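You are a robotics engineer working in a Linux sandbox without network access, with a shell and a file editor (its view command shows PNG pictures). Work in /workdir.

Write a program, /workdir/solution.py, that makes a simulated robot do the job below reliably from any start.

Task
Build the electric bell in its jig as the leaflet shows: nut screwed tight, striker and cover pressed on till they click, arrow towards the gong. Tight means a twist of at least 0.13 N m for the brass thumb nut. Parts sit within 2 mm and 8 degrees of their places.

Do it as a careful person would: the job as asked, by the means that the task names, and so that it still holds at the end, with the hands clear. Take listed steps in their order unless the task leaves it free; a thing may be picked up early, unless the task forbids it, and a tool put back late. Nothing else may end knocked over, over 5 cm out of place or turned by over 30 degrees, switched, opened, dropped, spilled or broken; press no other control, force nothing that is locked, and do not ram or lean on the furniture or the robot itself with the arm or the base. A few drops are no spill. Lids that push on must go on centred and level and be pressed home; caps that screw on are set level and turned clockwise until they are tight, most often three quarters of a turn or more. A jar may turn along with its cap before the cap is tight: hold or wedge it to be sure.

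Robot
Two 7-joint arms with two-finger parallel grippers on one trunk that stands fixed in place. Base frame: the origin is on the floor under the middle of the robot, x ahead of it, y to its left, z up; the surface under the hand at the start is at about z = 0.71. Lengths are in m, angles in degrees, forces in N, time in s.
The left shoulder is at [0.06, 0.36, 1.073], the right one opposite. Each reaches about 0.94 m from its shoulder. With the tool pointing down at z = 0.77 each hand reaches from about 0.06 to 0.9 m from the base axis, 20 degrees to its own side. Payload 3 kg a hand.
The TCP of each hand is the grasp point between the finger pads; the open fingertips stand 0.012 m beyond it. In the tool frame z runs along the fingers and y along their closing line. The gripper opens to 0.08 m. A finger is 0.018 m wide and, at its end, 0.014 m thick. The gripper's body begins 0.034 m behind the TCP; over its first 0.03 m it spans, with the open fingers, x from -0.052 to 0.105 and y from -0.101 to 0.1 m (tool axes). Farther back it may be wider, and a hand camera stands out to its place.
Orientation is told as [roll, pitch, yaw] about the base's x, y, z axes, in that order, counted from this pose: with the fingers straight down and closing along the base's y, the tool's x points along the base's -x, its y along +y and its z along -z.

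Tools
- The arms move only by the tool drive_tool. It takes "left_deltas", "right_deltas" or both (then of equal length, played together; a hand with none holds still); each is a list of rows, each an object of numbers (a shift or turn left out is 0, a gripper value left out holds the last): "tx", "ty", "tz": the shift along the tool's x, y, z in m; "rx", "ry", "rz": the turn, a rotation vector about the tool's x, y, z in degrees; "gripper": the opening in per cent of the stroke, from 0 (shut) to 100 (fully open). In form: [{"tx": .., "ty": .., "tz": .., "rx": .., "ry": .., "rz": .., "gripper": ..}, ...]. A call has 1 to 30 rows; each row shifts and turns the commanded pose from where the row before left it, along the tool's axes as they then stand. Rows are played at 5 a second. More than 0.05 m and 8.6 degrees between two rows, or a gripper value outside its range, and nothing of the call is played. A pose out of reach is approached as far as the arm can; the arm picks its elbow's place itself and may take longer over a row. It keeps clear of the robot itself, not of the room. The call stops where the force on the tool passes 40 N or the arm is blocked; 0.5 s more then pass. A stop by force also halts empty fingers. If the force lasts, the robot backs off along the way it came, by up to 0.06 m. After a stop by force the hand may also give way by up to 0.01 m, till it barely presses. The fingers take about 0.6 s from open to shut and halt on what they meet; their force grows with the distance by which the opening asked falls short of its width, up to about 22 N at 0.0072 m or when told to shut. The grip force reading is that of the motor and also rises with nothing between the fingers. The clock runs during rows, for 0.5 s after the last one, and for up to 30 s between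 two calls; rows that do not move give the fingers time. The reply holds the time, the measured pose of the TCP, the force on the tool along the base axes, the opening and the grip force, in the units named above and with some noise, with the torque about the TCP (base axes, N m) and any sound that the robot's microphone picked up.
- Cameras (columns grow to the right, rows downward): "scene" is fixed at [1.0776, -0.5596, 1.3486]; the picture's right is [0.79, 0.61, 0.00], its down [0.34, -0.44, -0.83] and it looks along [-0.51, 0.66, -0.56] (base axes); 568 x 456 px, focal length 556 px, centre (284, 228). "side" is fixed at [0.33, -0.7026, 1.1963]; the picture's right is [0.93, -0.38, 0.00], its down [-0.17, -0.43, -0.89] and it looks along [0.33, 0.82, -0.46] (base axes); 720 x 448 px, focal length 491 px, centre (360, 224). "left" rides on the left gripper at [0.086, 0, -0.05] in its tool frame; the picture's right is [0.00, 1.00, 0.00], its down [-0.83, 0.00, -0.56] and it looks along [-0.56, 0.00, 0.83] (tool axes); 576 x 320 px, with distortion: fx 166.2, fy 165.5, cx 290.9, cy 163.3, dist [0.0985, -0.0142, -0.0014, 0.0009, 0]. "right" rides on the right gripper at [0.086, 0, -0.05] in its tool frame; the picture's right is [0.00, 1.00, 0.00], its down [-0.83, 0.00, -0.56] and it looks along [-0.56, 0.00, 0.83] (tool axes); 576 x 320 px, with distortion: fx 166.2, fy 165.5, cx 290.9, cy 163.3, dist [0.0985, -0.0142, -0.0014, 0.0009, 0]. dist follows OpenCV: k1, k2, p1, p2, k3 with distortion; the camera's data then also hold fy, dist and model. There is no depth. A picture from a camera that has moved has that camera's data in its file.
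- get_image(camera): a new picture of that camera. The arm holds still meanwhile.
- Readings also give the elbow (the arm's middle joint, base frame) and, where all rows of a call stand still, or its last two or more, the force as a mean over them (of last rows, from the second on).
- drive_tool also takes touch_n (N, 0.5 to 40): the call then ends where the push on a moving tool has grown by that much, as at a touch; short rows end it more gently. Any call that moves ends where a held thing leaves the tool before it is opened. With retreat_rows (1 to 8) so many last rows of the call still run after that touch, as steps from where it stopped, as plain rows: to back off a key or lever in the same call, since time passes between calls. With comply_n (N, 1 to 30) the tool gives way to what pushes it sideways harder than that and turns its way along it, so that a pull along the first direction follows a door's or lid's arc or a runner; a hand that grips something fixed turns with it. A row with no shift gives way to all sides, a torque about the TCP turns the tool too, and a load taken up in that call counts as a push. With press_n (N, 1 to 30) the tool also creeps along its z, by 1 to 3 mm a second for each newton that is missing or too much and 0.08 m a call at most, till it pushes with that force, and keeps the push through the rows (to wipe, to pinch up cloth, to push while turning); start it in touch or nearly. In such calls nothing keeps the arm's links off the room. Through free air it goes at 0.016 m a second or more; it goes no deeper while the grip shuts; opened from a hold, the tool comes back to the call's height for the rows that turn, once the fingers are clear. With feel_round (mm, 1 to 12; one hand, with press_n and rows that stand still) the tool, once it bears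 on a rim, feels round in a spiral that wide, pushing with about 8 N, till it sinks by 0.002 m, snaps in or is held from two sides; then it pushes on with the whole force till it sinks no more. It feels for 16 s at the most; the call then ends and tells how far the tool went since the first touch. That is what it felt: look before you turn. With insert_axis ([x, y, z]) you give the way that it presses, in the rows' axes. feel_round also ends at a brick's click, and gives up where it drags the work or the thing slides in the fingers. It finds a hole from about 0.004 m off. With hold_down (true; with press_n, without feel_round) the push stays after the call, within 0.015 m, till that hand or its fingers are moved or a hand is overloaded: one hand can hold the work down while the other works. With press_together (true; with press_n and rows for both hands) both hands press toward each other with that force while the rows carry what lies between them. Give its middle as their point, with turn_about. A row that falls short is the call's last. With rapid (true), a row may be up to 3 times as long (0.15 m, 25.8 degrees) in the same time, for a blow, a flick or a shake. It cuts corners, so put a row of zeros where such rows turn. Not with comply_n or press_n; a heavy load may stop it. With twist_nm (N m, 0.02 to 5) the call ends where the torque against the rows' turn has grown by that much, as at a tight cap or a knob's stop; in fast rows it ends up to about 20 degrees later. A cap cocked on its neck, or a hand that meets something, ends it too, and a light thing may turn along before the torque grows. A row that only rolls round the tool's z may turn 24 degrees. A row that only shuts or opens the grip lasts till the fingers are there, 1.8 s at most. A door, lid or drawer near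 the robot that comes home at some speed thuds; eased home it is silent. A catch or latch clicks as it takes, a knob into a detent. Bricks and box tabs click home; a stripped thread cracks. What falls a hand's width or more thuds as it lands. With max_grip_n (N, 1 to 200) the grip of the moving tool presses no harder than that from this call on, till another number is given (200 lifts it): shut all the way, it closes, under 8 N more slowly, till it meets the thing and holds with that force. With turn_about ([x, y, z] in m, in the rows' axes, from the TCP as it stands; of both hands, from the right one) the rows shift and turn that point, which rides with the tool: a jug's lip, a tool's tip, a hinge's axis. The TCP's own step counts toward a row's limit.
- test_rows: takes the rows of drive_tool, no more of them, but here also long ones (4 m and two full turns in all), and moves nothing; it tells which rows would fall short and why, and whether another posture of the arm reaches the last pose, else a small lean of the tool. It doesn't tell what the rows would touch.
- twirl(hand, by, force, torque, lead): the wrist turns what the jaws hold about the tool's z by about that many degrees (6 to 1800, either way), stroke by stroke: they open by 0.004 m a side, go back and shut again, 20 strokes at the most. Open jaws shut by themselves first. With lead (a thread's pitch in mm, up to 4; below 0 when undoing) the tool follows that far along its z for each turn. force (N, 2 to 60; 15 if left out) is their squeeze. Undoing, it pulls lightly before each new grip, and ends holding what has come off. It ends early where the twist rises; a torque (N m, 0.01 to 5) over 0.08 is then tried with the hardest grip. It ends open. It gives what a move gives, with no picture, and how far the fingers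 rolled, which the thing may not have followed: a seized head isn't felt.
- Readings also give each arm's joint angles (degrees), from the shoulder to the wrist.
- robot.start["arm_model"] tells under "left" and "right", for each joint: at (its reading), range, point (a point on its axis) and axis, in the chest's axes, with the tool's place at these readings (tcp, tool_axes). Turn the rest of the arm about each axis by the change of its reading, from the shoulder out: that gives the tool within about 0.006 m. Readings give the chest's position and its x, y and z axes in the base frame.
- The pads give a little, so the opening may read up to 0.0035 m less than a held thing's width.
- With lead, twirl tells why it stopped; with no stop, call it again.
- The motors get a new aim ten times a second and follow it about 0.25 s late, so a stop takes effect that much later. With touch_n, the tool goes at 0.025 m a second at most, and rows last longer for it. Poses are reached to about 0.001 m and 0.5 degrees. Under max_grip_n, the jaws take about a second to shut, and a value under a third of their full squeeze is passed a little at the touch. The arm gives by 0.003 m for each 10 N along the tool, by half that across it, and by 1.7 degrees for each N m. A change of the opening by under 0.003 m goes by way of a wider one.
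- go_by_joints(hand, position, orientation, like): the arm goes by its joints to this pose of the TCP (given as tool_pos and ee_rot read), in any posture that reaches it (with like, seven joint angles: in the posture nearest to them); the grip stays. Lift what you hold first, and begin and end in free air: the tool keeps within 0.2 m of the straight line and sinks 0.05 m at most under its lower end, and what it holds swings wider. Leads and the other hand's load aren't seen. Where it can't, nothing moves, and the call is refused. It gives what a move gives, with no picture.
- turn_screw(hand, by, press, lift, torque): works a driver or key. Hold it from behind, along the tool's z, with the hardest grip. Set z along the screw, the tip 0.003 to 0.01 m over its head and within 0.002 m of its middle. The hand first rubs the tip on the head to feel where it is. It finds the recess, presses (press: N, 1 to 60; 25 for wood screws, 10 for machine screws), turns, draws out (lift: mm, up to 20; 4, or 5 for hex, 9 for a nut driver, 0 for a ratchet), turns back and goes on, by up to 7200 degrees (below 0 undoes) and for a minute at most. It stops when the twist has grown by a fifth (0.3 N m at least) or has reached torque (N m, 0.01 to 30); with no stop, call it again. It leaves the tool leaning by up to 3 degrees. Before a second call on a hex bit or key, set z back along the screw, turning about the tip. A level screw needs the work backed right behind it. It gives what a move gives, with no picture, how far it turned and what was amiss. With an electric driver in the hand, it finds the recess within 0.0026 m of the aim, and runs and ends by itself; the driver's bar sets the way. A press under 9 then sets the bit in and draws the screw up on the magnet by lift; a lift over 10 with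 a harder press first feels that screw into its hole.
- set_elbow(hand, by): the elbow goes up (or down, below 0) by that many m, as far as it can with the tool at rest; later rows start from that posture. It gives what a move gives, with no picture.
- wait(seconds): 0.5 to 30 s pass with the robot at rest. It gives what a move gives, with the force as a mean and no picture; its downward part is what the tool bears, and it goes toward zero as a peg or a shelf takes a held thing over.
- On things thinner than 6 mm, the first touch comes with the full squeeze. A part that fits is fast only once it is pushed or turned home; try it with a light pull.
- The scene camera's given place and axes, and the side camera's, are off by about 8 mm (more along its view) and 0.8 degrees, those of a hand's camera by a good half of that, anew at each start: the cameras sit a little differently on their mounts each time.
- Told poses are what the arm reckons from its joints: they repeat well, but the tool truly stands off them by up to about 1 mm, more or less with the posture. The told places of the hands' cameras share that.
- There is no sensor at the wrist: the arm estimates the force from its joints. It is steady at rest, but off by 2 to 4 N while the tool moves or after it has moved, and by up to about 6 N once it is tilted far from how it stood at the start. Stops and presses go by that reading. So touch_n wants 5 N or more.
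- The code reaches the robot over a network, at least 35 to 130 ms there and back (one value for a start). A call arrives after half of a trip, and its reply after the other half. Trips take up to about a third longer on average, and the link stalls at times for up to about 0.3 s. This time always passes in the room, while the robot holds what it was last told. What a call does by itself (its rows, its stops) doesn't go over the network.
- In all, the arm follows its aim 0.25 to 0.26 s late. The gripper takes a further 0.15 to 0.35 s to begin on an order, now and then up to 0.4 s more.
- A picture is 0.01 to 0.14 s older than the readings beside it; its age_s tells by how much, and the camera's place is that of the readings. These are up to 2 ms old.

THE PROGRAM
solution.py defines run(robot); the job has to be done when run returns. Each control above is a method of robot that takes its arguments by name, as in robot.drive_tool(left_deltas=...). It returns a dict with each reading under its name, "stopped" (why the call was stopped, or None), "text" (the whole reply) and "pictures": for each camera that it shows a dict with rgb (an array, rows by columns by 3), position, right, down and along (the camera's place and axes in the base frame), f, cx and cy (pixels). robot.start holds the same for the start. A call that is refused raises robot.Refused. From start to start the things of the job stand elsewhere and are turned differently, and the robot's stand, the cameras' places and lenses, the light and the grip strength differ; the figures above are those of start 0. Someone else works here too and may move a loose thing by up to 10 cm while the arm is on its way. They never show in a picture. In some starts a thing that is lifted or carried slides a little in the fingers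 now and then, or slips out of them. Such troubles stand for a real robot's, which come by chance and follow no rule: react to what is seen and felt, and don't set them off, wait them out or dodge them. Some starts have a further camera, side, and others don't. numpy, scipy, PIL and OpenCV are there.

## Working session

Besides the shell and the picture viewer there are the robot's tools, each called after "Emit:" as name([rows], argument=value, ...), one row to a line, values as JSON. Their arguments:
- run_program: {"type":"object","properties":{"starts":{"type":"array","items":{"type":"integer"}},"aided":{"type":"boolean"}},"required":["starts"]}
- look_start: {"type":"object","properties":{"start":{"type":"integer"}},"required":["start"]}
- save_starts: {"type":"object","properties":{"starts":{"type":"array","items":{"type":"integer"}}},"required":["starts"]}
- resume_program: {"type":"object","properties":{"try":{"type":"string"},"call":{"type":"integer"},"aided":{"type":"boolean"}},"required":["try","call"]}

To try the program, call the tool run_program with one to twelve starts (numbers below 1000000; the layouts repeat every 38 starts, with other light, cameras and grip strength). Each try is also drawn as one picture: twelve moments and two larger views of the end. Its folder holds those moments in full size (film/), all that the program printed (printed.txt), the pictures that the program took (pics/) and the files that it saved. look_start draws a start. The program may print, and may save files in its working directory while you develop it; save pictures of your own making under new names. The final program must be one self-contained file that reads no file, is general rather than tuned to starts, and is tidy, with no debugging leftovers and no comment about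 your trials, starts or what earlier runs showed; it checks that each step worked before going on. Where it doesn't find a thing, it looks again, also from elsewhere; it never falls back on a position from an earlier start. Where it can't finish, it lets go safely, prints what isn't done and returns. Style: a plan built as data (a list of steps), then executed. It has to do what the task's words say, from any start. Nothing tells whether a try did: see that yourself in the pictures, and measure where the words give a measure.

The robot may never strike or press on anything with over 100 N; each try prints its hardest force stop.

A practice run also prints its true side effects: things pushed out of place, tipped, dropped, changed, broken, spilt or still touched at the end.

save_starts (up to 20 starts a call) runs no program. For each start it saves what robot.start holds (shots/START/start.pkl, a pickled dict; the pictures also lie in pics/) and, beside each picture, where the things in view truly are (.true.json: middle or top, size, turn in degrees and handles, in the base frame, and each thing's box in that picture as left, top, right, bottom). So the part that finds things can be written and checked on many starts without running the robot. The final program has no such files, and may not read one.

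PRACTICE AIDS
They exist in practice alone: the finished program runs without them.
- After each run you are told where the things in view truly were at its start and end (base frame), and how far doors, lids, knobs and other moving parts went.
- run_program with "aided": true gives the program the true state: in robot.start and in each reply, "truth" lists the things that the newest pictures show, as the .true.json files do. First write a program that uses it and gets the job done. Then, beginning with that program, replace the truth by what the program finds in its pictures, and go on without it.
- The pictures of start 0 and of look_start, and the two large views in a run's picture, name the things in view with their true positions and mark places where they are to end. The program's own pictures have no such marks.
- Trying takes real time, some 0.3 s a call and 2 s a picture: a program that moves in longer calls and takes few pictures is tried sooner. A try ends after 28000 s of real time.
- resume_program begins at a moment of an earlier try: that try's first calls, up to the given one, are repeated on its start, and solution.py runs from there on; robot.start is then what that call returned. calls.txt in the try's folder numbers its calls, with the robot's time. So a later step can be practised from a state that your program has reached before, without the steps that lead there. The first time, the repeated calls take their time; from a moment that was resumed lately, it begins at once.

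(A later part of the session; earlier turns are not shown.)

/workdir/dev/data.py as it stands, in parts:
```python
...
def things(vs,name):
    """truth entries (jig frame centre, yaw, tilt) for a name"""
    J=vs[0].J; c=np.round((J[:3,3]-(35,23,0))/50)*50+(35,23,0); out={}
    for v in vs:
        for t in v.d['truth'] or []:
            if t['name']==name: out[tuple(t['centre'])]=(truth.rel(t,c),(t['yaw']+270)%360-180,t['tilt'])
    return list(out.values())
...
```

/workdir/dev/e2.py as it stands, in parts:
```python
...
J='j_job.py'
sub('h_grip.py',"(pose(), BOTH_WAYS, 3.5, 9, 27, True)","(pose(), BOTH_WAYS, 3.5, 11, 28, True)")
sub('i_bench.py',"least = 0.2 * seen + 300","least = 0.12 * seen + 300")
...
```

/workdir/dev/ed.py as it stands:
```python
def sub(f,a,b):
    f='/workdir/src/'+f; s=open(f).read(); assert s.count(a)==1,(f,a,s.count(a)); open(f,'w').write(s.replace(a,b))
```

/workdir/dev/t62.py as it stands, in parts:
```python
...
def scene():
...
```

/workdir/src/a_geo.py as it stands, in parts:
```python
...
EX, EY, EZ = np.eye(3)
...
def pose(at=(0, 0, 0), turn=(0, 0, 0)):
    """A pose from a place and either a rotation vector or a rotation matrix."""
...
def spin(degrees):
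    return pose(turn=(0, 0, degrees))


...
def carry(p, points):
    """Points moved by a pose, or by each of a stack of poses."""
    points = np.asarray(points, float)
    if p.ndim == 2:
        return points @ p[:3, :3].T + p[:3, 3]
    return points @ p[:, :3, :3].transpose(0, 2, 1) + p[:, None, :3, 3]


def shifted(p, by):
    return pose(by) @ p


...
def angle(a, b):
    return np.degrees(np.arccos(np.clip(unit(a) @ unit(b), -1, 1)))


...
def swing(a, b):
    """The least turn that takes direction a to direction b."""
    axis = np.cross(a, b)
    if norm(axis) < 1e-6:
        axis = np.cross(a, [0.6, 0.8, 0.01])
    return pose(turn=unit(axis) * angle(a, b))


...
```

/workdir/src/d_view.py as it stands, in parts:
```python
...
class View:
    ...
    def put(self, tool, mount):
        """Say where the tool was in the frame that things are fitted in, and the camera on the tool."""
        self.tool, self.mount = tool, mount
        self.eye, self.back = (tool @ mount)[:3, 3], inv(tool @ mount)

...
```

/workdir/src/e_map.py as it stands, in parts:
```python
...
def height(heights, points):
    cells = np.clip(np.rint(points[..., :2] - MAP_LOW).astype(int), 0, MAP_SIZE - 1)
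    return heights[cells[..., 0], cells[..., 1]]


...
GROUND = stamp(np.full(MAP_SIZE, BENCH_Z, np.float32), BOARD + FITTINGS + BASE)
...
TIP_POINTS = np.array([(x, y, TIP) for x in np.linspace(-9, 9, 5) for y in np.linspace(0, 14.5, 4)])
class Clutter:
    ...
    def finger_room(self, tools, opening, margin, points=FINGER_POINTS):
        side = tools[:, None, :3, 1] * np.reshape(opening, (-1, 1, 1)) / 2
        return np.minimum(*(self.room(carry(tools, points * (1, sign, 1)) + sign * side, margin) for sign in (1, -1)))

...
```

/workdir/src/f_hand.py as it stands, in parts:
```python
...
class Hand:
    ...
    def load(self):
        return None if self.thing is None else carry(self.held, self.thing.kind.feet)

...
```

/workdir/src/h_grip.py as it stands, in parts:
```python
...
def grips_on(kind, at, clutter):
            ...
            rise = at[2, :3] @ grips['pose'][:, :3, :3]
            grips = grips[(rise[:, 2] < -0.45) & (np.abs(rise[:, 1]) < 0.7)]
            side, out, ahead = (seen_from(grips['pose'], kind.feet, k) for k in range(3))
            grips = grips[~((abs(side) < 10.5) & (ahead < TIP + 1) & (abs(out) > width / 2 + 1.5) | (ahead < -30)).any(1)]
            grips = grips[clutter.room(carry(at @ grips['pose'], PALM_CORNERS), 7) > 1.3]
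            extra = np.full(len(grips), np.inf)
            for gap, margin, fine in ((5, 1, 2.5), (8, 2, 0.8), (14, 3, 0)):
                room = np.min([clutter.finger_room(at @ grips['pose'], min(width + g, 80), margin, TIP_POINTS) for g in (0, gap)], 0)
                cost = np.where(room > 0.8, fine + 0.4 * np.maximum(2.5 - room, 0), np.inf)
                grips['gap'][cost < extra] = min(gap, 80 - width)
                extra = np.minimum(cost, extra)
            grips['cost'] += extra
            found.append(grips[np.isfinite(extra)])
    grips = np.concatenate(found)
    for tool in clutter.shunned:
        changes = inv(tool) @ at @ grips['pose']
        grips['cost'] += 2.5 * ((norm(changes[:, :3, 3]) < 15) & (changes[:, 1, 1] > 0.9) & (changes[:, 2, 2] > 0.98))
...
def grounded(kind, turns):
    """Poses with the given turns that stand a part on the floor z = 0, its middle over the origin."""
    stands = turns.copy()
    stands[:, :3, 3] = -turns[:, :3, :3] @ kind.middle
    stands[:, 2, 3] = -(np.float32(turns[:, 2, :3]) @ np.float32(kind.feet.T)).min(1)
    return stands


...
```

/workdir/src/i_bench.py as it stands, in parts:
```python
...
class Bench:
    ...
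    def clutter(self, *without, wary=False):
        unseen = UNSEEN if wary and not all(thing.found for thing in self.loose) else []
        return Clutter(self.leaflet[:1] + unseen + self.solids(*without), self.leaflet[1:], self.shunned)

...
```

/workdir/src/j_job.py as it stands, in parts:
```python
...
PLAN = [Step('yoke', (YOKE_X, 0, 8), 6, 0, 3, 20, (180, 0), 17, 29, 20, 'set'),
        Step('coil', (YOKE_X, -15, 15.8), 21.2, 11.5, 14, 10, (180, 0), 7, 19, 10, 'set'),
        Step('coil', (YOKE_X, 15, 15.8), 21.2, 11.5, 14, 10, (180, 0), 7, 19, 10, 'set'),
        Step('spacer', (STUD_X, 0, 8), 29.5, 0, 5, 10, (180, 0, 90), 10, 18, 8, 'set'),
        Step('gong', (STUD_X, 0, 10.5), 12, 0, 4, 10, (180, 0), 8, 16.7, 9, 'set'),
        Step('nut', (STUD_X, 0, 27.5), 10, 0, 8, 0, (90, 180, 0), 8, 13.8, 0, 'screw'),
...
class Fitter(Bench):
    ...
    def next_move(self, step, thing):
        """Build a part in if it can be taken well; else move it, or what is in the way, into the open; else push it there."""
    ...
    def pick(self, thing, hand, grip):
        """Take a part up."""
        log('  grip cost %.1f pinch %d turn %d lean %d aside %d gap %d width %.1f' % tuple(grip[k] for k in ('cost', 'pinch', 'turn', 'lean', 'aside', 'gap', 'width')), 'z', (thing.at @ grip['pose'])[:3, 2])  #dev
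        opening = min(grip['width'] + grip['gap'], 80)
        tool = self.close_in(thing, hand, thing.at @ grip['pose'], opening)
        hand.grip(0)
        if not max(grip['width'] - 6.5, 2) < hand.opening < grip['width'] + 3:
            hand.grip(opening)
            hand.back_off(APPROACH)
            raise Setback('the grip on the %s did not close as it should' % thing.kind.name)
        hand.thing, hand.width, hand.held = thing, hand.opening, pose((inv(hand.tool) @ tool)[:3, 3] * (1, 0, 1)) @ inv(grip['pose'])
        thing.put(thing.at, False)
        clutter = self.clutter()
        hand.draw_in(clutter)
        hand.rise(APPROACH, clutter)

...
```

Emit:
resume_program(try="023_start403", call=201, aided=true)

```text
start 403: the program ran to its end; ended at 419 s after 3 calls; force stops 1, the hardest at 40 N; side effects: none; picture: runs/024_start403/film.png
truly, at the start (base frame, m): iron yoke middle [0.611, 0.129, 0.739], turned 126.0 degrees; bell coil middle [0.611, -0.074, 0.734], turned -87.0 degrees; bell coil middle [0.415, 0.001, 0.719], turned 9.0 degrees; white gong spacer middle [0.616, -0.139, 0.734], turned -34.0 degrees; chrome gong middle [0.508, -0.118, 0.733], turned -168.0 degrees; brass thumb nut middle [0.661, -0.104, 0.717], turned -138.0 degrees; bell striker middle [0.579, 0.257, 0.735], turned 13.0 degrees; red bell cover middle [0.56, -0.202, 0.742], turned -91.0 degrees; tape strip length middle [0.82, -0.124, 0.8], turned to -0.1 degrees (shut 0.0, open 110.0); wound coil middle [0.898, -0.126, 0.937], turned -90.0 degrees; bell leaflet middle [0.518, 0.553, 0.843], turned -89.0 degrees; tape strip length middle [0.832, -0.123, 0.8], turned to 0.1 degrees (shut 0.0, open 110.0); started masking tape roll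 middle [0.726, -0.066, 0.714], turned -90.0 degrees; wound coil middle [0.898, -0.226, 0.937], turned -90.0 degrees; wound coil middle [0.898, -0.026, 0.937], turned -90.0 degrees; tape strip length middle [0.844, -0.1, 0.8], turned to -0.0 degrees (shut 0.0, open 110.0)
truly, at the end (base frame, m): iron yoke middle [0.535, 0.102, 0.747], turned 90.0 degrees; bell coil middle [0.52, 0.102, 0.75], turned -90.0 degrees; bell coil middle [0.55, 0.102, 0.75], turned 90.0 degrees; white gong spacer middle [0.534, 0.037, 0.742], turned -44.0 degrees; chrome gong middle [0.507, -0.118, 0.733], turned -168.0 degrees; brass thumb nut middle [0.661, -0.104, 0.717], turned -138.0 degrees; bell striker middle [0.579, 0.257, 0.735], turned 13.0 degrees; red bell cover middle [0.56, -0.202, 0.742], turned -91.0 degrees; bell board middle [0.535, 0.073, 0.724], turned -90.0 degrees; black bell base middle [0.535, 0.073, 0.747], turned -90.0 degrees; started masking tape roll middle [0.726, -0.066, 0.714], turned -90.0 degrees; tape strip length middle [0.82, -0.124, 0.8], turned to -0.1 degrees (shut 0.0, open 110.0); tape strip length middle [0.832, -0.123, 0.8], turned to 0.1 degrees (shut 0.0, open 110.0); tape strip length middle [0.844, -0.1, 0.8], turned to -0.0 degrees (shut 0.0, open 110.0); tape strip length middle [0.855, -0.121, 0.8], turned to -0.1 degrees (shut 0.0, open 110.0); tape strip length middle [0.867, -0.119, 0.8], turned to 0.0 degrees (shut 0.0, open 110.0)
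truly, parts that move: tape strip length turns from 0 (shut) to 110 (open) degrees: -0.1 at the start, -0.1 to -0.1 on the way, -0.1 at the end; tape strip length turns from 0 (shut) to 110 (open) degrees: 0.1 at the start, 0.1 to 0.1 on the way, 0.1 at the end; tape strip length turns from 0 (shut) to 110 (open) degrees: -0 at the start, -0 to -0 on the way, -0 at the end; tape strip end turns from 0 (shut) to 110 (open) degrees: -0 at the start, -0 to -0 on the way, -0 at the end; tape strip length turns from 0 (shut) to 110 (open) degrees: -0.2 at the start, -0.2 to -0.2 on the way, -0.2 at the end; tape strip length turns from 0 (shut) to 110 (open) degrees: -0.1 at the start, -0.1 to -0.1 on the way, -0.1 at the end; tape strip length turns from 0 (shut) to 110 (open) degrees: 0 at the start, 0 to 0 on the way, 0 at the end
time: 417.5
left_tool_pos: [0.25, 0.6201, 1.0995]
left_ee_rot: [0.1, -0.1, 39.9]
left_wrist_force: [1.3, -0.6, 0.1]
left_mean force: [1.57, -1.04, 0.5]
left_ft_torque: [0.14, 0.05, 0.03]
left_gripper_width: 0.0798
left_grip_force: 0.1
left_joint angles: [-52.7, -43.0, -1.0, 153.0, -0.8, 69.9, -13.2]
left_elbow: [-0.0348, 0.2372, 1.3601]
right_tool_pos: [0.5077, -0.1185, 0.7378]
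right_ee_rot: [0.0, 0.0, -63.5]
right_wrist_force: [-1.7, -3.1, 0.7]
right_mean force: [-0.96, -2.55, 5.38]
right_ft_torque: [0.11, -0.17, 0.06]
right_gripper_width: 0.0638
right_grip_force: 0.7
right_joint angles: [72.3, 43.0, -37.3, 127.2, 58.4, 29.1, 51.8]
right_elbow: [0.1881, -0.1238, 1.2589]
right joints allow a turn about the tool's z of: [70.0, -340.0]
chest position: [0.0001, 0.0, 1.0731]
chest axes: [[1.0, 0.0, 0.0], [0.0, 1.0, 0.0], [0.0, 0.0, 1.0]]
stops so far: 1, the hardest at 40 N
stopped in row 1 (right hand): the force on the tool passed its limit at 40 N (the readings are from after the stop); the commanded pose is now the measured one
time: 419.1
left_tool_pos: [0.25, 0.6201, 1.0995]
left_ee_rot: [0.1, -0.1, 39.9]
left_wrist_force: [1.2, -1.0, 0.0]
left_mean force: [1.46, -0.82, 0.21]
left_ft_torque: [0.17, 0.04, 0.02]
left_gripper_width: 0.0798
left_grip_force: 0.1
left_joint angles: [-52.7, -43.0, -1.0, 153.0, -0.8, 69.9, -13.2]
left_elbow: [-0.0348, 0.2372, 1.3601]
right_tool_pos: [0.5077, -0.1184, 0.7376]
right_ee_rot: [0.0, 0.0, -63.5]
right_wrist_force: [-2.4, -3.3, 0.0]
right_mean force: [-2.31, -3.33, 0.02]
right_ft_torque: [0.14, -0.36, 0.03]
right_gripper_width: 0.0638
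right_grip_force: 0.0
right_joint angles: [72.3, 43.0, -37.3, 127.2, 58.5, 29.0, 51.8]
right_elbow: [0.1881, -0.1238, 1.2589]
chest position: [0.0001, 0.0, 1.0731]
chest axes: [[1.0, 0.0, 0.0], [0.0, 1.0, 0.0], [0.0, 0.0, 1.0]]
stops so far: 1, the hardest at 40 N
```

```bash
cd /workdir; cp dev/final_3.py solution.py; ls runs | tail -3
```

```text
023_start410
023_start411
024_start403
```

```bash
cd /workdir; ls runs/024_start403/pics | tail; python3 - <<'P'
import cv2,glob,numpy as np,os
fs=sorted(glob.glob('runs/024_start403/pics/*right.png')); print(fs[-3:])
im=cv2.imread(fs[-1]); cv2.imwrite('pics/m.png',cv2.resize(im[100:320,120:460],None,fx=4,fy=4,interpolation=cv2.INTER_CUBIC))
P
```

```text
240_right.json
240_right.png
241_scene.json
241_scene.png
['runs/024_start403/pics/240_right.png']
```

View /workdir/pics/m.png

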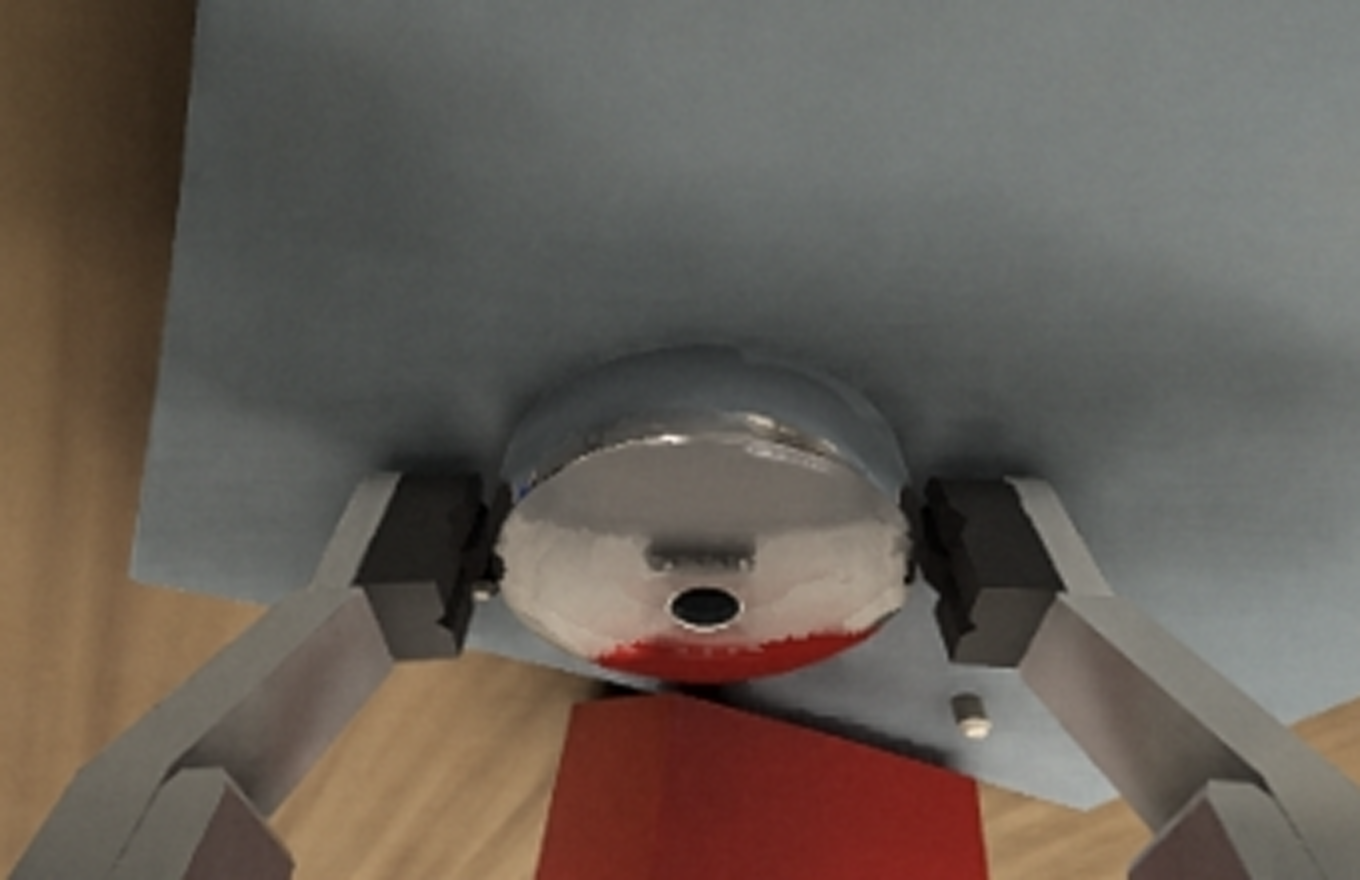

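```bash
cd /workdir; cat dev/lg.sh; grep -rl "passed its limit" runs/0*/printed.txt runs/0*/*.txt 2>/dev/null | sort -u | head -20; dev/lg.sh 020_start67 | grep -n -B12 -A6 -i "limit" | cut -c1-220 | head -60
```

```text
#!/bin/bash
# lg.sh run [from-pattern [to-pattern]] ; B=1 leaves out the calls
f() { if [ -n "$B" ]; then grep -v '^   #'; else cat; fi; }
sed -n "/${2:-.}/,/${3:-ZZZZ}/p" /workdir/runs/$1/log.txt | f | grep -v '^  view\|^left_\|^right_\|^time\|^chest' | sed -E 's/(left|right) joints allow a turn about the tool.s z of: \[[^]]*\]( \| )?//; s/the force on the tool changed by as much as was asked.*/TOUCH/; s/, .insert_axis.: [^]]*]//; s/ +/ /g; s/\[ /[/g' | cut -c1-${W:-230}
runs/004_start0/printed.txt
runs/020_start67/log.txt
runs/024_start403/printed.txt
212- #205 t459 r drive n21 g80 -> [31.33 -1.25 97.52] F[1. -0. -0.] w79.5 gf0 j[34 23 -6] 
213- seat fit [0.8] [-0.04 0.52 0.63] [1.36 0.02 0.26] raw [0.12 0.61 1.07]
214-ADVANCE gong t460 found (array([60.2, -89.3, 9.3]), 0)
215- move ('build_in', 'gong', 'right')
216- #208 t466 r drive n4 g80 -> [56.15 -89.96 90.67] F[-1. 0. 1.] w79.5 gf0 j[37 14 -6] 
217- #211 t471 r drive n17 g80 -> [61.25 -93.96 90.76] F[-1. 0. -2.] w79.5 gf0 j[17 14 12] 
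218- find gong q1.92 seen 17935 [60.3 -89.1 9.1] tilt 0 was [60.2 -89.3 9.3] False
219-ADVANCE gong t472 found (array([60.3, -89.1, 9.1]), 0)
220- move ('build_in', 'gong', 'right')
221- grip cost 2.8 pinch 0 turn 165 lean 0 aside 0 gap 14 width 57.6 z [-0. -0. -1.]
222- #214 t478 r drive n2 g72 {'touch_n': 12} -> [59.97 -88.5 58.17] F[-0. -0. -1.] w71.8 gf0 j[20 20 8] 
223- last look [-0.13 -0.07 0.47] [-0.21 0.22 0.38]
224: #217 t483 r drive n15 g- {'touch_n': 7} -> [60.3 -89.31 12.87] F[0. -0. -2.] w71.8 gf0 j[23 28 4] stops so far: 1, the hardest at 40 N | stopped in row 15 (right hand): the force on the tool passed its limit at 40 N
225- #218 t485 r drive n1 g0 -> [60.5 -89.31 12.67] F[0. -0. -2.] w57.0 gf36 j[23 28 4] stops so far: 1, the hardest at 40 N
226- #219 t486 r drive n6 g- -> [60.47 -89.2 57.67] F[0. 1. -4.] w57.0 gf36 j[20 20 8] stops so far: 1, the hardest at 40 N
227- #220 t489 r drive n10 g- -> [36.64 0.47 85.03] F[-1. -0. -1.] w57.0 gf36 j[8 26 18] stops so far: 1, the hardest at 40 N
228- #221 t492 r drive n1 g- {'touch_n': 12} -> [36.16 -0.05 43.93] F[-0. 0. -1.] w57.0 gf36 j[10 32 15] stops so far: 1, the hardest at 40 N
229- in hand [0.77 0.71 0.57 0.61 0.32]
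230- TRUE slip [0.6 -0.2 0.5] fit [0.6 -0. 0.1] tilt 0 mine 0 1
```

```bash
cd /workdir/dev; cat > t65.py <<'P'
from t62 import *
b,s=scene()
s.put(pose((150,60,0)))
def show():
    for k,t,ats in ((4,b.things[2],[pose((150,-40,z)) for z in (-0.3,0,0.3,0.5,0.8)]),(5,b.things[6],[pose((150,-40,z)) for z in (0,0.5)]+[pose((150,-40,10),(90,0,0))]),(6,s,[pose((150,-40,10.8))]),(3,b.things[7],[pose((150,-40,0)),pose((150,-40,8.9),(90,0,0))]),(0,b.things[8],[pose((150,-40,0)),pose((150,-40,5.8),(0,90,0))])):
        old=t.at
        for at in ats:
            t.put(at); t.seated=False; m=b.next_move(PLAN[k],t)
            tool=at@m.first['pose']; print(t.kind.name,at[2,3].round(1),m.action.__name__,'lean',m.first['lean'],'tip room %.2f'%b.clutter(t).finger_room(tool[None],m.first['width'],1,TIP_POINTS)[0],'cost %.1f'%m.first['cost'])
        t.put(old); t.seated=t is not s
show()
P
python3 t65.py > /tmp/a.txt
python3 - <<'P'
from ed import sub
sub('h_grip.py',"fine + 0.4 * np.maximum(2.5 - room, 0), np.inf)","fine + np.interp(room, (0.8, 1.7, 2.5), (2.3, 0.32, 0)), np.inf)")
P
python3 t65.py > /tmp/b.txt; paste /tmp/a.txt /tmp/b.txt; cd ..; python3 - <<'P'
import json,glob,collections
T=collections.defaultdict(dict)
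for f in glob.glob('shots/*/pics/*.true.json'):
    n=int(f.split('/')[1])%38
    for t in json.load(open(f))['things']:
        if t['name'] in ('iron yoke','white gong spacer','chrome gong','brass thumb nut','bell striker','red bell cover'): T[t['name']][n]=t['tilt']
for k,v in T.items(): print(k,len(v),sorted(v.values()))
P
```

```text
gong -0.3 build_in lean 0 tip room 1.35 cost 3.5	gong -0.3 build_in lean 0 tip room 2.35 cost 3.8
gong 0.0 build_in lean 0 tip room 1.65 cost 3.4	gong 0.0 build_in lean 0 tip room 1.65 cost 3.5
gong 0.3 build_in lean 0 tip room 0.95 cost 2.9	gong 0.3 build_in lean 0 tip room 1.95 cost 3.3
gong 0.5 build_in lean 0 tip room 1.15 cost 2.8	gong 0.5 build_in lean 0 tip room 2.15 cost 3.2
gong 0.8 build_in lean 0 tip room 1.45 cost 2.7	gong 0.8 build_in lean 0 tip room 2.45 cost 3.1
nut 0.0 build_in lean 0 tip room 1.80 cost 1.9	nut 0.0 build_in lean 0 tip room 1.80 cost 1.9
nut 0.5 build_in lean 0 tip room 2.30 cost 1.7	nut 0.5 build_in lean 0 tip room 2.30 cost 1.7
nut 10.0 shift lean 50 tip room 2.03 cost 4.1	nut 10.0 shift lean 50 tip room 2.03 cost 4.1
striker 10.8 build_in lean 0 tip room 12.75 cost 0.1	striker 10.8 build_in lean 0 tip room 12.75 cost 0.1
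spacer 0.0 shift lean 0 tip room 3.15 cost 0.1	spacer 0.0 shift lean 0 tip room 3.15 cost 0.1
spacer 8.9 shift lean -40 tip room 2.47 cost 1.5	spacer 8.9 shift lean -40 tip room 2.47 cost 1.5
yoke 0.0 shift lean 0 tip room 10.65 cost 0.0	yoke 0.0 shift lean 0 tip room 10.65 cost 0.0
yoke 5.8 shift lean 50 tip room 2.45 cost 1.6	yoke 5.8 shift lean 50 tip room 2.45 cost 1.6
iron yoke 38 [0, 0, 0, 0, 0, 0, 0, 0, 0, 0, 0, 0, 0, 0, 0, 0, 0, 0, 0, 0, 0, 0, 0, 0, 0, 0, 13, 21, 27, 28, 28, 31, 32, 89, 97, 97, 97, 97]
white gong spacer 38 [0, 0, 0, 0, 0, 0, 0, 0, 0, 0, 0, 0, 0, 0, 0, 0, 0, 0, 0, 0, 0, 0, 0, 0, 0, 0, 0, 0, 0, 0, 0, 0, 0, 0, 0, 90, 90, 180]
chrome gong 38 [0, 0, 0, 0, 0, 0, 0, 0, 0, 0, 0, 0, 0, 0, 0, 0, 0, 0, 0, 0, 0, 0, 0, 0, 9, 16, 16, 17, 17, 18, 19, 21, 22, 24, 24, 26, 29, 30]
brass thumb nut 38 [0, 0, 0, 0, 0, 0, 0, 0, 0, 0, 0, 0, 0, 0, 0, 0, 0, 0, 0, 0, 0, 0, 0, 0, 0, 0, 0, 0, 0, 0, 0, 0, 0, 0, 0, 0, 90, 180]
bell striker 38 [0, 0, 0, 0, 0, 0, 0, 3, 4, 4, 8, 8, 8, 8, 8, 8, 8, 8, 8, 8, 8, 8, 8, 8, 15, 16, 16, 17, 17, 19, 20, 21, 21, 23, 23, 26, 28, 42]
red bell cover 38 [0, 0, 0, 0, 0, 0, 0, 0, 0, 0, 0, 0, 0, 0, 0, 7, 12, 12, 13, 13, 13, 13, 13, 14, 14, 14, 16, 16, 16, 16, 17, 17, 18, 19, 21, 21, 23, 24]
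```

```bash
cd /workdir/dev; grep -n "rests" ../src/g_find.py ../src/d_view.py | head; sed -n 1,75p ../src/g_find.py; cat > t66.py <<'P'
from t62 import *
b,s=scene()
s.put(pose((-150,-40,10.8)))
b.things[0].put(pose((-150,60,0)))
for k,t in ((7,b.things[0]),(6,s),(4,b.things[2])):
    old=t.at; seated=t.seated; t.seated=False
    print(t.kind.name,[r[2,:3].round(2).tolist() for r in t.kind.rests])
    for r in t.kind.rests:
      for yaw in (0,100):
        at=pose((150,0,0))@spin(yaw)@grounded(t.kind,r[None])[0]; chain=[]
        for _ in range(4):
            t.put(at); m=b.next_move(PLAN[k],t)
            chain.append(m and (m.action.__name__,int(m.first['lean']) if m.action.__name__!='push' else 0, round(angle(m.second[:3,2],EZ))))
            if not m or m.action.__name__!='shift' or m.thing is not t: break
            at=m.second
            ups=np.array([(rr@tw)[2,:3] for rr in t.kind.rests for tw in t.kind.twins]) 
            if t.kind.turned: ups=np.array([carry(spin(a),u) for u in ups for a in range(0,360,5)])
            up=ups[(ups@at[2,:3]).argmax()]; mid=carry(at,t.kind.middle)
            at=shifted(grounded(t.kind,(swing(at[:3,:3]@up,EZ)@at)[None])[0],(*mid[:2],height(GROUND,mid)))
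        print('  ',round(angle(r[:3,2],EZ)),yaw,chain)
    t.put(old); t.seated=seated
P
timeout 550 python3 t66.py
```

```text
../src/g_find.py:108:        self.rests = np.array([swing(unit(up), EZ) @ pose(-self.middle) for up in ups])
../src/g_find.py:257:    rests = kind.rests[np.where(chance.random(count) < 0.3, 0, chance.integers(len(kind.rests), size=count))]
../src/g_find.py:258:    poses = settle(stack(spots, tilts) @ stack(0 * spots, chance.uniform(0, 360, (count, 1)) * EZ) @ rests, 1)
# ---------------------------------------------------------------- finding parts by their colours and outlines

# Colours are taken against the board's: lightness, warmth (red over blue) and tint (green over both), as logarithms.
# Each row: lightness and its spread, warmth and its spread, tint, its growth with warmth and its spread.
COLOURS = {'board': (0, 0.16, 0, 0.02, 0, 0, 0.01), 'wood': (-0.33, 0.22, 0.52, 0.045, 0.03, 0, 0.015),
           'black': (-0.65, 0.4, 0.18, 0.04, -0.01, 0, 0.015), 'white': (0, 0.42, 0.21, 0.05, 0.01, 0, 0.015),
           'label': (0, 0.4, 0.21, 0.05, 0, 0, 0.015), 'print': (0.25, 0.25, 0.22, 0.07, 0, -0.3, 0.02),
           'tape': (0.05, 0.3, 0.3, 0.05, 0.04, 0, 0.015), 'bore': (-0.85, 0.45, 0.28, 0.06, 0.02, 0, 0.02),
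           'steel': (-0.25, 0.4, 0.22, 0.08, 0.01, 0, 0.02), 'iron': (-0.8, 0.28, 0.1, 0.1, -0.01, 0, 0.02),
           'chrome': (0, 0.3, 0.16, 0.05, -0.02, 0, 0.02), 'mirror': (-0.53, 0.25, 0.19, 0.2, -0.01, 0, 0.025),
           'flange': (-1.05, 0.5, 0.12, 0.14, -0.02, 0, 0.03), 'hole': (-1.8, 0.65, 0.25, 0.3, 0.02, 0.2, 0.05),
           'copper': (-1.45, 0.42, 1.3, 0.5, -0.01, 0.13, 0.06), 'brass': (-0.55, 0.42, 0.9, 0.26, 0.2, 0.27, 0.03),
           'red': (-0.78, 0.36, 1.2, 0.25, -0.45, -0.38, 0.045), 'slot': (-2, 0.6, 1, 0.5, -0.35, -0.42, 0.08),
           'plate': (0, 0.45, 0.23, 0.06, 0.01, 0, 0.015), 'grey': (-0.4, 0.6, 0.22, 0.14, 0, 0, 0.025),
           'any': (-0.7, 0.8, 0.5, 0.5, 0, 0, 0.14)}
LAYERS = [m for m in COLOURS if m not in ('board', 'wood', 'black', 'plate', 'grey', 'any')] + ['around']
SLANTS = 8                                             # directions of edges that are told apart
DIRECTIONS = sphere(220).astype(np.float32)


def likelihood(colours, row):
    light, light_spread, warm, warm_spread, tint, growth, tint_spread = row
    warmer = colours[1] - warm
    far = 1 + (((colours[0] - light) / light_spread) ** 2 + (warmer / warm_spread) ** 2
               + ((colours[2] - tint - growth * warmer) / tint_spread) ** 2) / 5
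    return 1 / (np.square(far * far) * (light_spread * warm_spread * tint_spread))


class Clues:
    """For each pixel of a view, how much it speaks for each material and each slant of edge, against what is known."""

    def __init__(self, view, solids):
        self.view, self.rows = view, int(view.size[1])
        self.known = []
        self.depth = np.full(view.size.prod(), np.inf, np.float32)
        self.owner = np.full(view.size.prod(), -1, np.int16)
        self.add([s.moved(view.tool) for s in view.hand] + BENCH + BOARD + FITTINGS + BASE + FURNITURE + solids)

    def add(self, solids):
        rays = self.view.rays()
        for solid in solids:
            reach = solid.reach(self.view.eye, rays)
            self.owner[reach < self.depth] = len(self.known)
            self.depth = np.minimum(self.depth, reach)
            self.known.append(solid.material)
        self.weigh()

    def weigh(self):
        owner = self.owner.reshape(self.rows, -1)
        border = cv2.morphologyEx(owner, cv2.MORPH_GRADIENT, np.ones((3, 3))) > 0
        border = cv2.dilate(border.astype(np.uint8), cv2.getStructuringElement(cv2.MORPH_CROSS, (3, 3))).ravel() > 0
        names = list(COLOURS)
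        behind = np.array([names.index(m if m in names else 'any') for m in self.known + ['any']])[self.owner]
        board, wood = (behind == 0) & ~border, (behind == 1) & ~border
        logs = np.log(cv2.GaussianBlur(self.view.rgb.astype(np.float32), (0, 0), 0.6) + 8).reshape(-1, 3)
        colours = np.float32([[1 / 3] * 3, [1, 0, -1], [-0.5, 1, -0.5]]) @ logs.T
        middles = [np.median(colours[:, part & (self.depth < 450)][:, ::5], 1) if (part & (self.depth < 450)).sum() > 1500 else None
                   for part in (board, wood)]
        table = dict(COLOURS)
        if middles[0] is None:
            middles[0] = (np.median(colours, 1) if middles[1] is None else middles[1]) - np.float32((-0.33, 0.52, 0.03))
        colours -= middles[0][:, None]
        if middles[1] is not None:
            light, warm, tint = (middles[1] - middles[0]).tolist()
            table['wood'] = (light, 0.22, warm, 0.04, tint, 0, 0.013)
        usual = np.zeros(len(behind), np.float32)
        for number in np.unique(behind):
            here = behind == number
            usual[here] = likelihood(colours[:, here], table[names[number]])
        odd = (likelihood(colours, COLOURS['grey']) + likelihood(colours, COLOURS['any'])) / 2
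        each = [likelihood(colours, COLOURS[m]) for m in LAYERS[:-1]]
        rare = 0.05 * odd + 0.15 * np.mean(each, 0)
        usual = np.where(behind == names.index('any'), 6 * odd, np.where(border, usual / 2 + 2 * odd, usual)) + rare
        plain = board | wood
        floor = np.where(plain, -2.5, -1).astype(np.float32)
cover [[0.0, 0.0, 1.0], [1.0, 0.0, 0.0], [-1.0, 0.0, 0.0], [0.0, 1.0, 0.0], [0.0, -1.0, 0.0], [0.0, 0.0, -1.0]]
   0 0 [('build_in', 0, 0)]
   0 100 [('build_in', 0, 0)]
   90 0 [('shift', -40, 0), ('build_in', 0, 0)]
   90 100 [('shift', -35, 0), ('build_in', 0, 0)]
   90 0 [('shift', 55, 0), ('build_in', 0, 0)]
   90 100 [('shift', 60, 0), ('build_in', 0, 0)]
   90 0 [('shift', 45, 0), ('build_in', 0, 0)]
   90 100 [('shift', 60, 0), ('build_in', 0, 0)]
   90 0 [('shift', 65, 8), ('build_in', 0, 0)]
   90 100 [('shift', -40, 0), ('build_in', 0, 0)]
   180 0 [('shift', 155, 90), ('shift', 110, 90), ('shift', 60, 0), ('build_in', 0, 0)]
   180 100 [('shift', 145, 90), ('shift', 95, 20), ('build_in', 0, 0)]
striker [[-0.15, 0.0, 0.99], [0.0, 0.0, -1.0], [0.1, 1.0, -0.0], [0.1, -1.0, -0.0]]
   9 0 [('build_in', 0, 0)]
   9 100 [('build_in', 0, 0)]
   180 0 [('shift', -180, 180), ('shift', -180, 180), ('shift', -180, 180), ('shift', -180, 180)]
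   180 100 [('shift', -180, 180), ('shift', -180, 180), ('shift', -180, 180), ('shift', -180, 180)]
   90 0 [('shift', 65, 9), ('build_in', 10, 0)]
   90 100 [('shift', 50, 9), ('build_in', 0, 0)]
   90 0 [('shift', 65, 9), ('build_in', 0, 0)]
   90 100 [('shift', 65, 9), ('build_in', 0, 0)]
gong [[0.0, 0.0, 1.0]]
   0 0 [('build_in', 0, 0)]
   0 100 [('build_in', 0, 0)]
```

```bash
cd /workdir/dev; cat wrap.py rec.py; sed -n 76,300p ../src/g_find.py
```

```text
import traceback
_init = Hand.__init__
def _reg(self, robot, side): _init(self, robot, side); robot.hands[side] = self
Hand.__init__ = _reg
_run = run
def run(robot):
    try: _run(Spy(robot))
    except Exception: log(traceback.format_exc()); print(traceback.format_exc()[-600:])
    print('real', round(time.time() - _t0), 'cpu', round(time.process_time()), 'MB', resource.getrusage(0).ru_maxrss // 1024)
_regard = Fitter.regard
def _regard2(self, hand):
    before, kind = hand.held, hand.thing.kind
    view, firm = _regard(self, hand)
    pickle.dump((view.n, kind.name, before, hand.held), open('h%03d.pkl' % view.n, 'wb'))
    near = [t for t in view.truth or [] if kind.name in t['name'] and 'wound' not in t['name'] and (kind.name != 'gong' or 'spacer' not in t['name'])]
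    if near:
        t = min(near, key=lambda t: norm(1000 * np.array(t['centre']) - view.told[:3, 3]))
        true = carry(inv(view.told), 1000 * np.array(t['centre']))
        log('  TRUE slip', (true - carry(before, kind.middle)).round(1), 'fit', (carry(hand.held, kind.middle) - carry(before, kind.middle)).round(1), 'tilt', t['tilt'], 'mine', round(angle((view.tool @ before)[:3, 2], EZ)), round(angle((view.tool @ hand.held)[:3, 2], EZ)))
    return view, firm
Fitter.regard = _regard2
import pickle, time, resource
np.set_printoptions(precision=2, suppress=True, linewidth=200)
_count = [0]; _calls = [0]; _t0 = time.time(); _log = open('log.txt', 'w')
def log(*a): print(*a, file=_log, flush=True)
def _saved(self):
    self.reading = self.robot.wait(seconds=0.5)
    r = self.robot.get_image(camera=self.side)
    picture = r['pictures'][self.side]
    view = View(picture, tool_pose(self.reading, self.side), self.opening)
    view.put(self.tool, self.mount)
    view.truth = r.get('truth'); view.n = _count[0]
    pickle.dump(dict(picture=picture, told=view.told, opening=view.opening, side=self.side, jig=self.jig, mount=self.mount, truth=r.get('truth'), tag=getattr(self, 'tag', '')), open('v%03d.pkl' % _count[0], 'wb'))
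    log('  view', _count[0], self.side, self.tool[:3, 3])
    _count[0] += 1
    return view
Hand.look = _saved
class Spy:
    """logs every call"""
    def __init__(s, robot): s.r = robot; s.start = robot.start; s.Refused = robot.Refused; s.hands = {}
    def __getattr__(s, name):
        def call(**k):
            r = getattr(s.r, name)(**k); _calls[0] += 1
            if name == 'get_image' or name == 'wait' and k['seconds'] == 0.5: return r
            side = k.get('hand') or ('left' if 'left_deltas' in k else 'right'); h = s.hands.get(side)
            rows = k.get(side + '_deltas', [])
            opts = {a: b for a, b in k.items() if 'deltas' not in a and a != 'hand'}
            if h is not None:
                T = inv(h.jig) @ tool_pose(r, side)
                log('   #%d t%.0f %s %s n%d g%s %s -> %s F%s w%.1f gf%.0f j%s %s' % (_calls[0], r['time'], side[0], name[:5], len(rows), ('%.0f' % (0.8 * rows[0]['gripper']) if rows and 'gripper' in rows[0] else '-'), opts or '', T[:3, 3], np.round(r[side + '_wrist_force'], 0), 1000 * r[side + '_gripper_width'], r[side + '_grip_force'], np.round(r[side + '_joint angles'][:3]).astype(int), extra(r)))
            return r
        return call
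def extra(r):
    return ' | '.join(l for l in r['text'].split('\n') if l.strip() and not l.startswith(('left_', 'right_', 'chest', 'time')))[:400]
        layers = [np.clip(np.log(one / usual + 1e-6), floor, 4) for one in each]
        layers.append(np.where(plain, np.clip(np.log(1.15 - rare / usual), -2, 0.1), 0))
        shade = cv2.GaussianBlur(self.view.rgb, (0, 0), 2).reshape(-1, 3).mean(1, np.float32)
        across, down = (s.reshape(-1, 3).astype(np.float32) / FINE * (170 / (shade + 50))[:, None] for s in self.view.slopes)
        xx, xy, yy = ((a * b) @ np.float32([1 / 3] * 3) for a, b in ((across, across), (across, down), (down, down)))
        slopes = [np.sqrt(np.maximum(xx * np.sin(t) ** 2 - 2 * xy * np.sin(t) * np.cos(t) + yy * np.cos(t) ** 2, 0))
                  for t in np.arange(SLANTS, dtype=np.float32) * np.float32(np.pi / SLANTS)]
        top = np.where(plain, 1, np.where(border, 0.3, 0.7)).astype(np.float32)
        for k in range(SLANTS):
            clear = np.maximum(slopes[k] - slopes[k - SLANTS // 2] - 0.7, 0)
            layers.append(5 * (np.minimum(clear / (clear + 4), top) - 0.3))
        self.maps = np.array([(25 * layer).astype(np.int8) for layer in layers])
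        self.limit = np.where(behind < 2, 9999, np.minimum(self.depth + 6, 9999)).astype(np.int16)
        frame = np.ones((self.rows, len(behind) // self.rows), bool)
        frame[1:-1, 1:-1] = False
        self.limit[frame.ravel()] = -9999

    def read(self, local, layers):
        """The clues under points in the camera's frame (poses x 3 x points), and which of the points show."""
        x, y = self.view.pixels(local[:, 0], local[:, 1], local[:, 2])
        columns = len(self.limit) // self.rows
        cells = np.clip(y + 0.5, 0, self.rows - 1).astype(np.int32) * columns + np.clip(x + 0.5, 0, columns - 1).astype(np.int32)
        shown = (norm(local.transpose(0, 2, 1)) < self.limit[cells]) & (local[:, 2] > 15)
        return self.maps[layers, cells] * shown, shown


class Kind(Shape):
    """A kind of part. 'ups' are the directions in it that point up as it lies; 'twins' map it on to itself."""

    def __init__(self, name, solids, key, ups, twins=(), turned=False):
        super().__init__(solids)
        self.name, self.key, self.twins, self.turned = name, key, np.array([np.eye(4), *twins]), turned
        self.rests = np.array([swing(unit(up), EZ) @ pose(-self.middle) for up in ups])
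        self.tilts = np.array([angle(up, EZ) for up in ups])
        bulk = [s for s in solids if -s.gap(s.middle) > 0.1]
        self.outside = outer_points(bulk, 4)
        self.outside = self.outside[np.unique(np.rint(self.outside / 2.5), axis=0, return_index=True)[1]]
        self.feet = self.outside[np.random.default_rng(0).permutation(len(self.outside))[:260]]
        self.marks = self.middle + 0.7 * self.radius * np.vstack([np.eye(3), -np.eye(3)])
        if turned:
            self.marks[:, :2] = 0
        surface = skin(solids, self.radius / 22)
        keys = surface[0][np.isin(surface[2], key)] - self.middle
        keys = np.vstack([carry(spin(a), keys) for a in range(0, 360, 10)])
        self.footprint = cv2.GaussianBlur(np.histogram2d(*keys[:, :2].T, 35, [(-52.5, 52.5)] * 2)[0], (0, 0), 1)
        looks = [self.look(self.middle + 200 * direction, *surface) for direction in DIRECTIONS]
        self.spots, self.lines = (np.array(part, np.float32) for part in zip(*looks))

    def look(self, eye, points, normals, materials):
        """Weighted samples of what shows from an eye: spots with their layers, and bits of edge with their directions."""
        chance, sight = np.random.default_rng(0), unit(eye - self.middle)
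        areas = np.maximum((unit(eye - points) * normals).sum(1), 0) * (self.radius / 22) ** 2
        areas *= np.where(np.isin(materials, ['hole', 'bore', 'label', 'print']), 2.5, 1)
        areas[areas > 0] *= ~hidden(self.solids, points[areas > 0], eye)
        ids, _ = self.edges(eye)
        across = np.cross(self.steps[ids], sight)
        lengths = norm(across)
        around = np.vstack([self.points[ids] + 2.5 * side * unit(across) for side in (1, -1)])
        free = ~hidden(self.solids, eye + 2 * (around - eye), eye)
        layers = np.r_[[LAYERS.index(m) for m in materials], np.full(len(around), len(LAYERS) - 1)]
        areas = np.r_[areas, 2.5 * np.tile(lengths, 2) * free]
        odds = areas / np.sqrt(np.bincount(layers, areas)[layers] + 1)
        samples = []
        for rows, sizes, odds in ((np.c_[np.vstack([points, around]), layers], areas, odds),
                                  (np.c_[self.points[ids], unit(self.steps[ids])], 6 * lengths, lengths)):
            marks = (np.arange(200) * 0.618034 + chance.random()) % 1
            picks = np.searchsorted(np.cumsum(odds) / odds.sum(), marks)
            samples.append(np.c_[rows[picks], sizes[picks] / odds[picks] * odds.sum()].T)
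        return samples

    def rate(self, poses, clues, count=200):
        """How much the pictures speak for each pose, and the same for each unit of the part that shows."""
        total, seen = np.zeros(len(poses)), np.zeros(len(poses))
        for clue in clues:
            frames = (clue.view.back @ poses).astype(np.float32)
            turn, shift = frames[:, :3, :3], frames[:, :3, 3:]
            middles = turn @ self.middle.astype(np.float32) + shift[:, :, 0]
            which = ((-middles[:, None] @ turn)[:, 0] @ DIRECTIONS.T).argmax(1)
            spots, lines = self.spots[which, :, :count], self.lines[which, :, :count]
            local, along = turn @ lines[:, :3] + shift, turn @ lines[:, 3:6]
            slant = np.arctan2(*(along[:, k] * local[:, 2] - along[:, 2] * local[:, k] for k in (1, 0)))
            slants = len(LAYERS) + np.rint(slant * (SLANTS / np.pi)).astype(np.int32) % SLANTS
            nearness = (200 / np.maximum(norm(middles), 130)) ** 2 / count
            for places, layers, weights in ((turn @ spots[:, :3] + shift, spots[:, 3].astype(np.int32), spots[:, 4]),
                                            (local, slants, lines[:, 6])):
                values, shown = clue.read(places, layers)
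                total += nearness * (values * weights).sum(1) / 25
                seen += nearness * (shown * weights).sum(1)
        return total, seen

    def gone(self, at, clues):
        """Whether the pictures show mostly bare bench where a part should be."""
        points, bare, seen = carry(at, self.feet), 0, 0
        for clue in clues:
            values, _ = clue.read(carry(clue.view.back, points).T[None], LAYERS.index('around'))
            bare, seen = bare + (values > 0).mean(), seen + (values != 0).mean()
        return seen > 0.4 and bare > 0.7 * seen

    def differ(self, poses, other):
        """How far a part is from lying as at another pose, for each pose."""
        others = carry(other @ self.twins, self.marks)
        return norm(carry(poses, self.marks)[:, None] - others).max(2).min(1)

    def clearance(self, poses, heights):
        feet = (carry(some, self.feet) for some in np.array_split(poses, 1 + len(poses) // 300))
        return np.concatenate([(some[..., 2] - height(heights, some)).min(1) for some in feet])


def likely_places(kind, clues, heights, count, near=None):
    """Spots on the bench, or within a hand's move of a place, where the pictures show most of a part's key materials."""
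    x, y = np.mgrid[-330:400:3., -140:248:3.]
    points, total = np.stack([x, y, 0 * x], -1), 0
    for lift in (5, 12, 0.7 * kind.radius):
        points[..., 2] = cv2.GaussianBlur(np.minimum(height(heights, points), 20), (0, 0), 2) + lift
        votes, seen = 0, 0.5
        for clue in clues:
            local = carry(clue.view.back, points).transpose(0, 2, 1)
            values, shown = zip(*(clue.read(local, LAYERS.index(m)) for m in kind.key))
            nearness = np.minimum(1, 250 / norm(points - clue.view.eye)) ** 2
            votes, seen = votes + nearness * np.max(values, 0), seen + nearness * shown[0]
        total = np.maximum(total, cv2.filter2D(np.maximum(votes / seen - 10, 0), -1, kind.footprint, borderType=cv2.BORDER_CONSTANT))
    total[(height(ROOM, points) > 60) | (False if near is None else norm(points - near) > 125)] = -1
    places = []
    while len(places) < count and total.max() > 0:
        best = np.unravel_index(total.argmax(), total.shape)
        places.append(points[best])
        total[norm(points[..., :2] - points[best][:2]) < max(18, 0.7 * kind.radius)] = -1
    return places


def find_leaflet(views):
    shape, doubt = Shape(LEAFLET, 4), (10, 10, 0.2, 0.05, 0.05, 3)
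    tries = [refine(shape, pose((x, y, BENCH_Z)), views, (10, 7, 5, 3, 2), doubt) for x in (-495, -485, -475) for y in (-15, 5)]
    return max(tries, key=itemgetter(1))


def distinct(kind, poses, scores, gap, count):
    """Numbers of the best poses that differ from each other."""
    order, kept = np.argsort(-scores)[:40 * count], []
    while len(order) and len(kept) < count:
        kept.append(order[0])
        order = order[kind.differ(poses[order], poses[order[0]]) > gap]
    return kept


def judge(kind, poses, clues, heights, count=200):
    """Scores of poses: what the pictures say, less a fine for floating or sinking."""
    scores = []
    for some in np.array_split(poses, 1 + len(poses) * count // 30000):
        total, seen = kind.rate(some, clues, count)
        scores.append(total - seen * np.minimum(0.1 * np.maximum(np.abs(kind.clearance(some, heights)) - 0.7, 0), 1))
    return np.concatenate(scores)


def polish(kind, at, clues, heights, others):
    """Fit a pose to the edges, and lay it flat if the pictures allow that."""
    views = [clue.view for clue in clues]
    fitted = refine(kind, at, views, (2.5, 2, 1.5), (2,) * 3 + (8,) * 3, others)[0]
    poses, bonus = [at, fitted], [0.94, 1]
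    tilt, about = angle(fitted[:3, 2], EZ), carry(fitted, kind.middle)
    off = min(kind.tilts - tilt, key=abs)
    if abs(off) < 9:
        flat = nudged(fitted, np.r_[0, 0, 0, off * unit(np.cross(EZ, fitted[:3, 2]))], about)
        flat = shifted(flat, (0, 0, -kind.clearance(flat[None], heights)[0]))
        sway = 0.05 if abs(tilt + off - 90) > 45 else 1
        poses.append(refine(kind, flat, views, (2, 1.5, 1.5), (3, 3, 0.15, sway, sway, 10), others)[0])
        bonus.append(1.05)
    scores = judge(kind, np.array(poses), clues, heights) * bonus
    return scores.max(), poses[scores.argmax()]


def search(kind, clues, heights, others, place, spread, chance):
    """The score and the pose, near a place, that suit the pictures best."""

    def settle(poses, share):
        poses[:, 2, 3] -= share * kind.clearance(poses, heights)
        return poses

    count = 3500
    spots = chance.normal(place, spread, (count, 3))
    tilts = chance.normal(0, 18, (count, 3)) * (1, 1, 0) * (chance.random((count, 1)) < 0.5)
    rests = kind.rests[np.where(chance.random(count) < 0.3, 0, chance.integers(len(kind.rests), size=count))]
    poses = settle(stack(spots, tilts) @ stack(0 * spots, chance.uniform(0, 360, (count, 1)) * EZ) @ rests, 1)
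    scores = judge(kind, poses, clues, heights, 32)
    for keep, brood, step, points in ((160, 8, 4, 32), (100, 10, 3, 40), (60, 14, 2.2, 48), (40, 20, 1.6, 64),
                                      (24, 24, 1.2, 80), (16, 30, 0.9, 100), (12, 30, 0.7, 200)):
        parents = np.repeat(poses[distinct(kind, poses, scores, 0.25 * kind.radius, keep)], brood, 0)
        count, about = len(parents), carry(parents, kind.middle[None])[:, 0]
        steps = chance.normal(0, step * (kind.radius / 20) ** 0.5, (count, 6)) * (chance.random((count, 6)) < 0.6)
        steps[::brood] = 0
        poses = stack(about + steps[:, :3], steps[:, 3:] * 80 / kind.radius) @ stack(-about, 0 * about) @ parents
        poses = settle(poses, (chance.random(count) < 0.6) & (np.arange(count) % brood > 0))
        scores = judge(kind, poses, clues, heights, points)
    best = poses[distinct(kind, poses, scores, 0.25 * kind.radius, 5)]
    best = [*best, *(best[0] @ pose(kind.middle, turn) @ pose(-kind.middle) for turn in ((180, 0, 0), (0, 0, 90), (0, 0, 180)))]
    return max((polish(kind, at, clues, heights, others) for at in best), key=itemgetter(0))


def locate(kind, clues, heights, others, last, anywhere, chance):
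    """The best score and pose for a part, and how much of it shows: sought where it was last, then at likely places."""
    fits, places = [], []
    if last is not None:
        fits.append(polish(kind, last, clues, heights, others))
        places.append((carry(last, kind.middle), 3))
    likely = likely_places(kind, clues, heights, 2 + 3 * anywhere, None if anywhere else places[0][0])
    places += [(place, 0.25 * kind.radius) for place in likely]
    score, at, seen = 0, last, 0
    for number, place in enumerate(places):
        fits.append(search(kind, clues, heights, others, *place, chance))
        score, at = max(fits, key=itemgetter(0))
        seen = kind.rate(at[None], clues)[1][0]
        if score > seen + 2000 and (number or last is None):
            break
    return score, at, seen


KINDS = {kind.name: kind for kind in (
    Kind('cover', COVER, ['red'], [EZ, EX, -EX, EY, -EY, -EZ]),
    Kind('tape', TAPE, ['tape'], [EZ], turned=True),
    Kind('striker', STRIKER, ['steel', 'brass'], [(-0.15, 0, 1), -EZ, (0.1, 1, 0), (0.1, -1, 0)]),
    Kind('gong', GONG, ['chrome'], [EZ], turned=True),
    Kind('coil', COIL, ['copper', 'flange'], [EZ, -EZ, EX, EY, EX + EY, EX - EY], [spin(180)]),
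    Kind('nut', NUT, ['brass'], [EZ, -EZ, EX], turned=True),
    Kind('spacer', SPACER, ['white'], [EZ, EX], [pose((0, 0, 18), (180, 0, 0))], turned=True),
    Kind('yoke', YOKE, ['steel', 'iron'], [EZ, (1, 0, -0.12), -EZ], [spin(180)]))}
```

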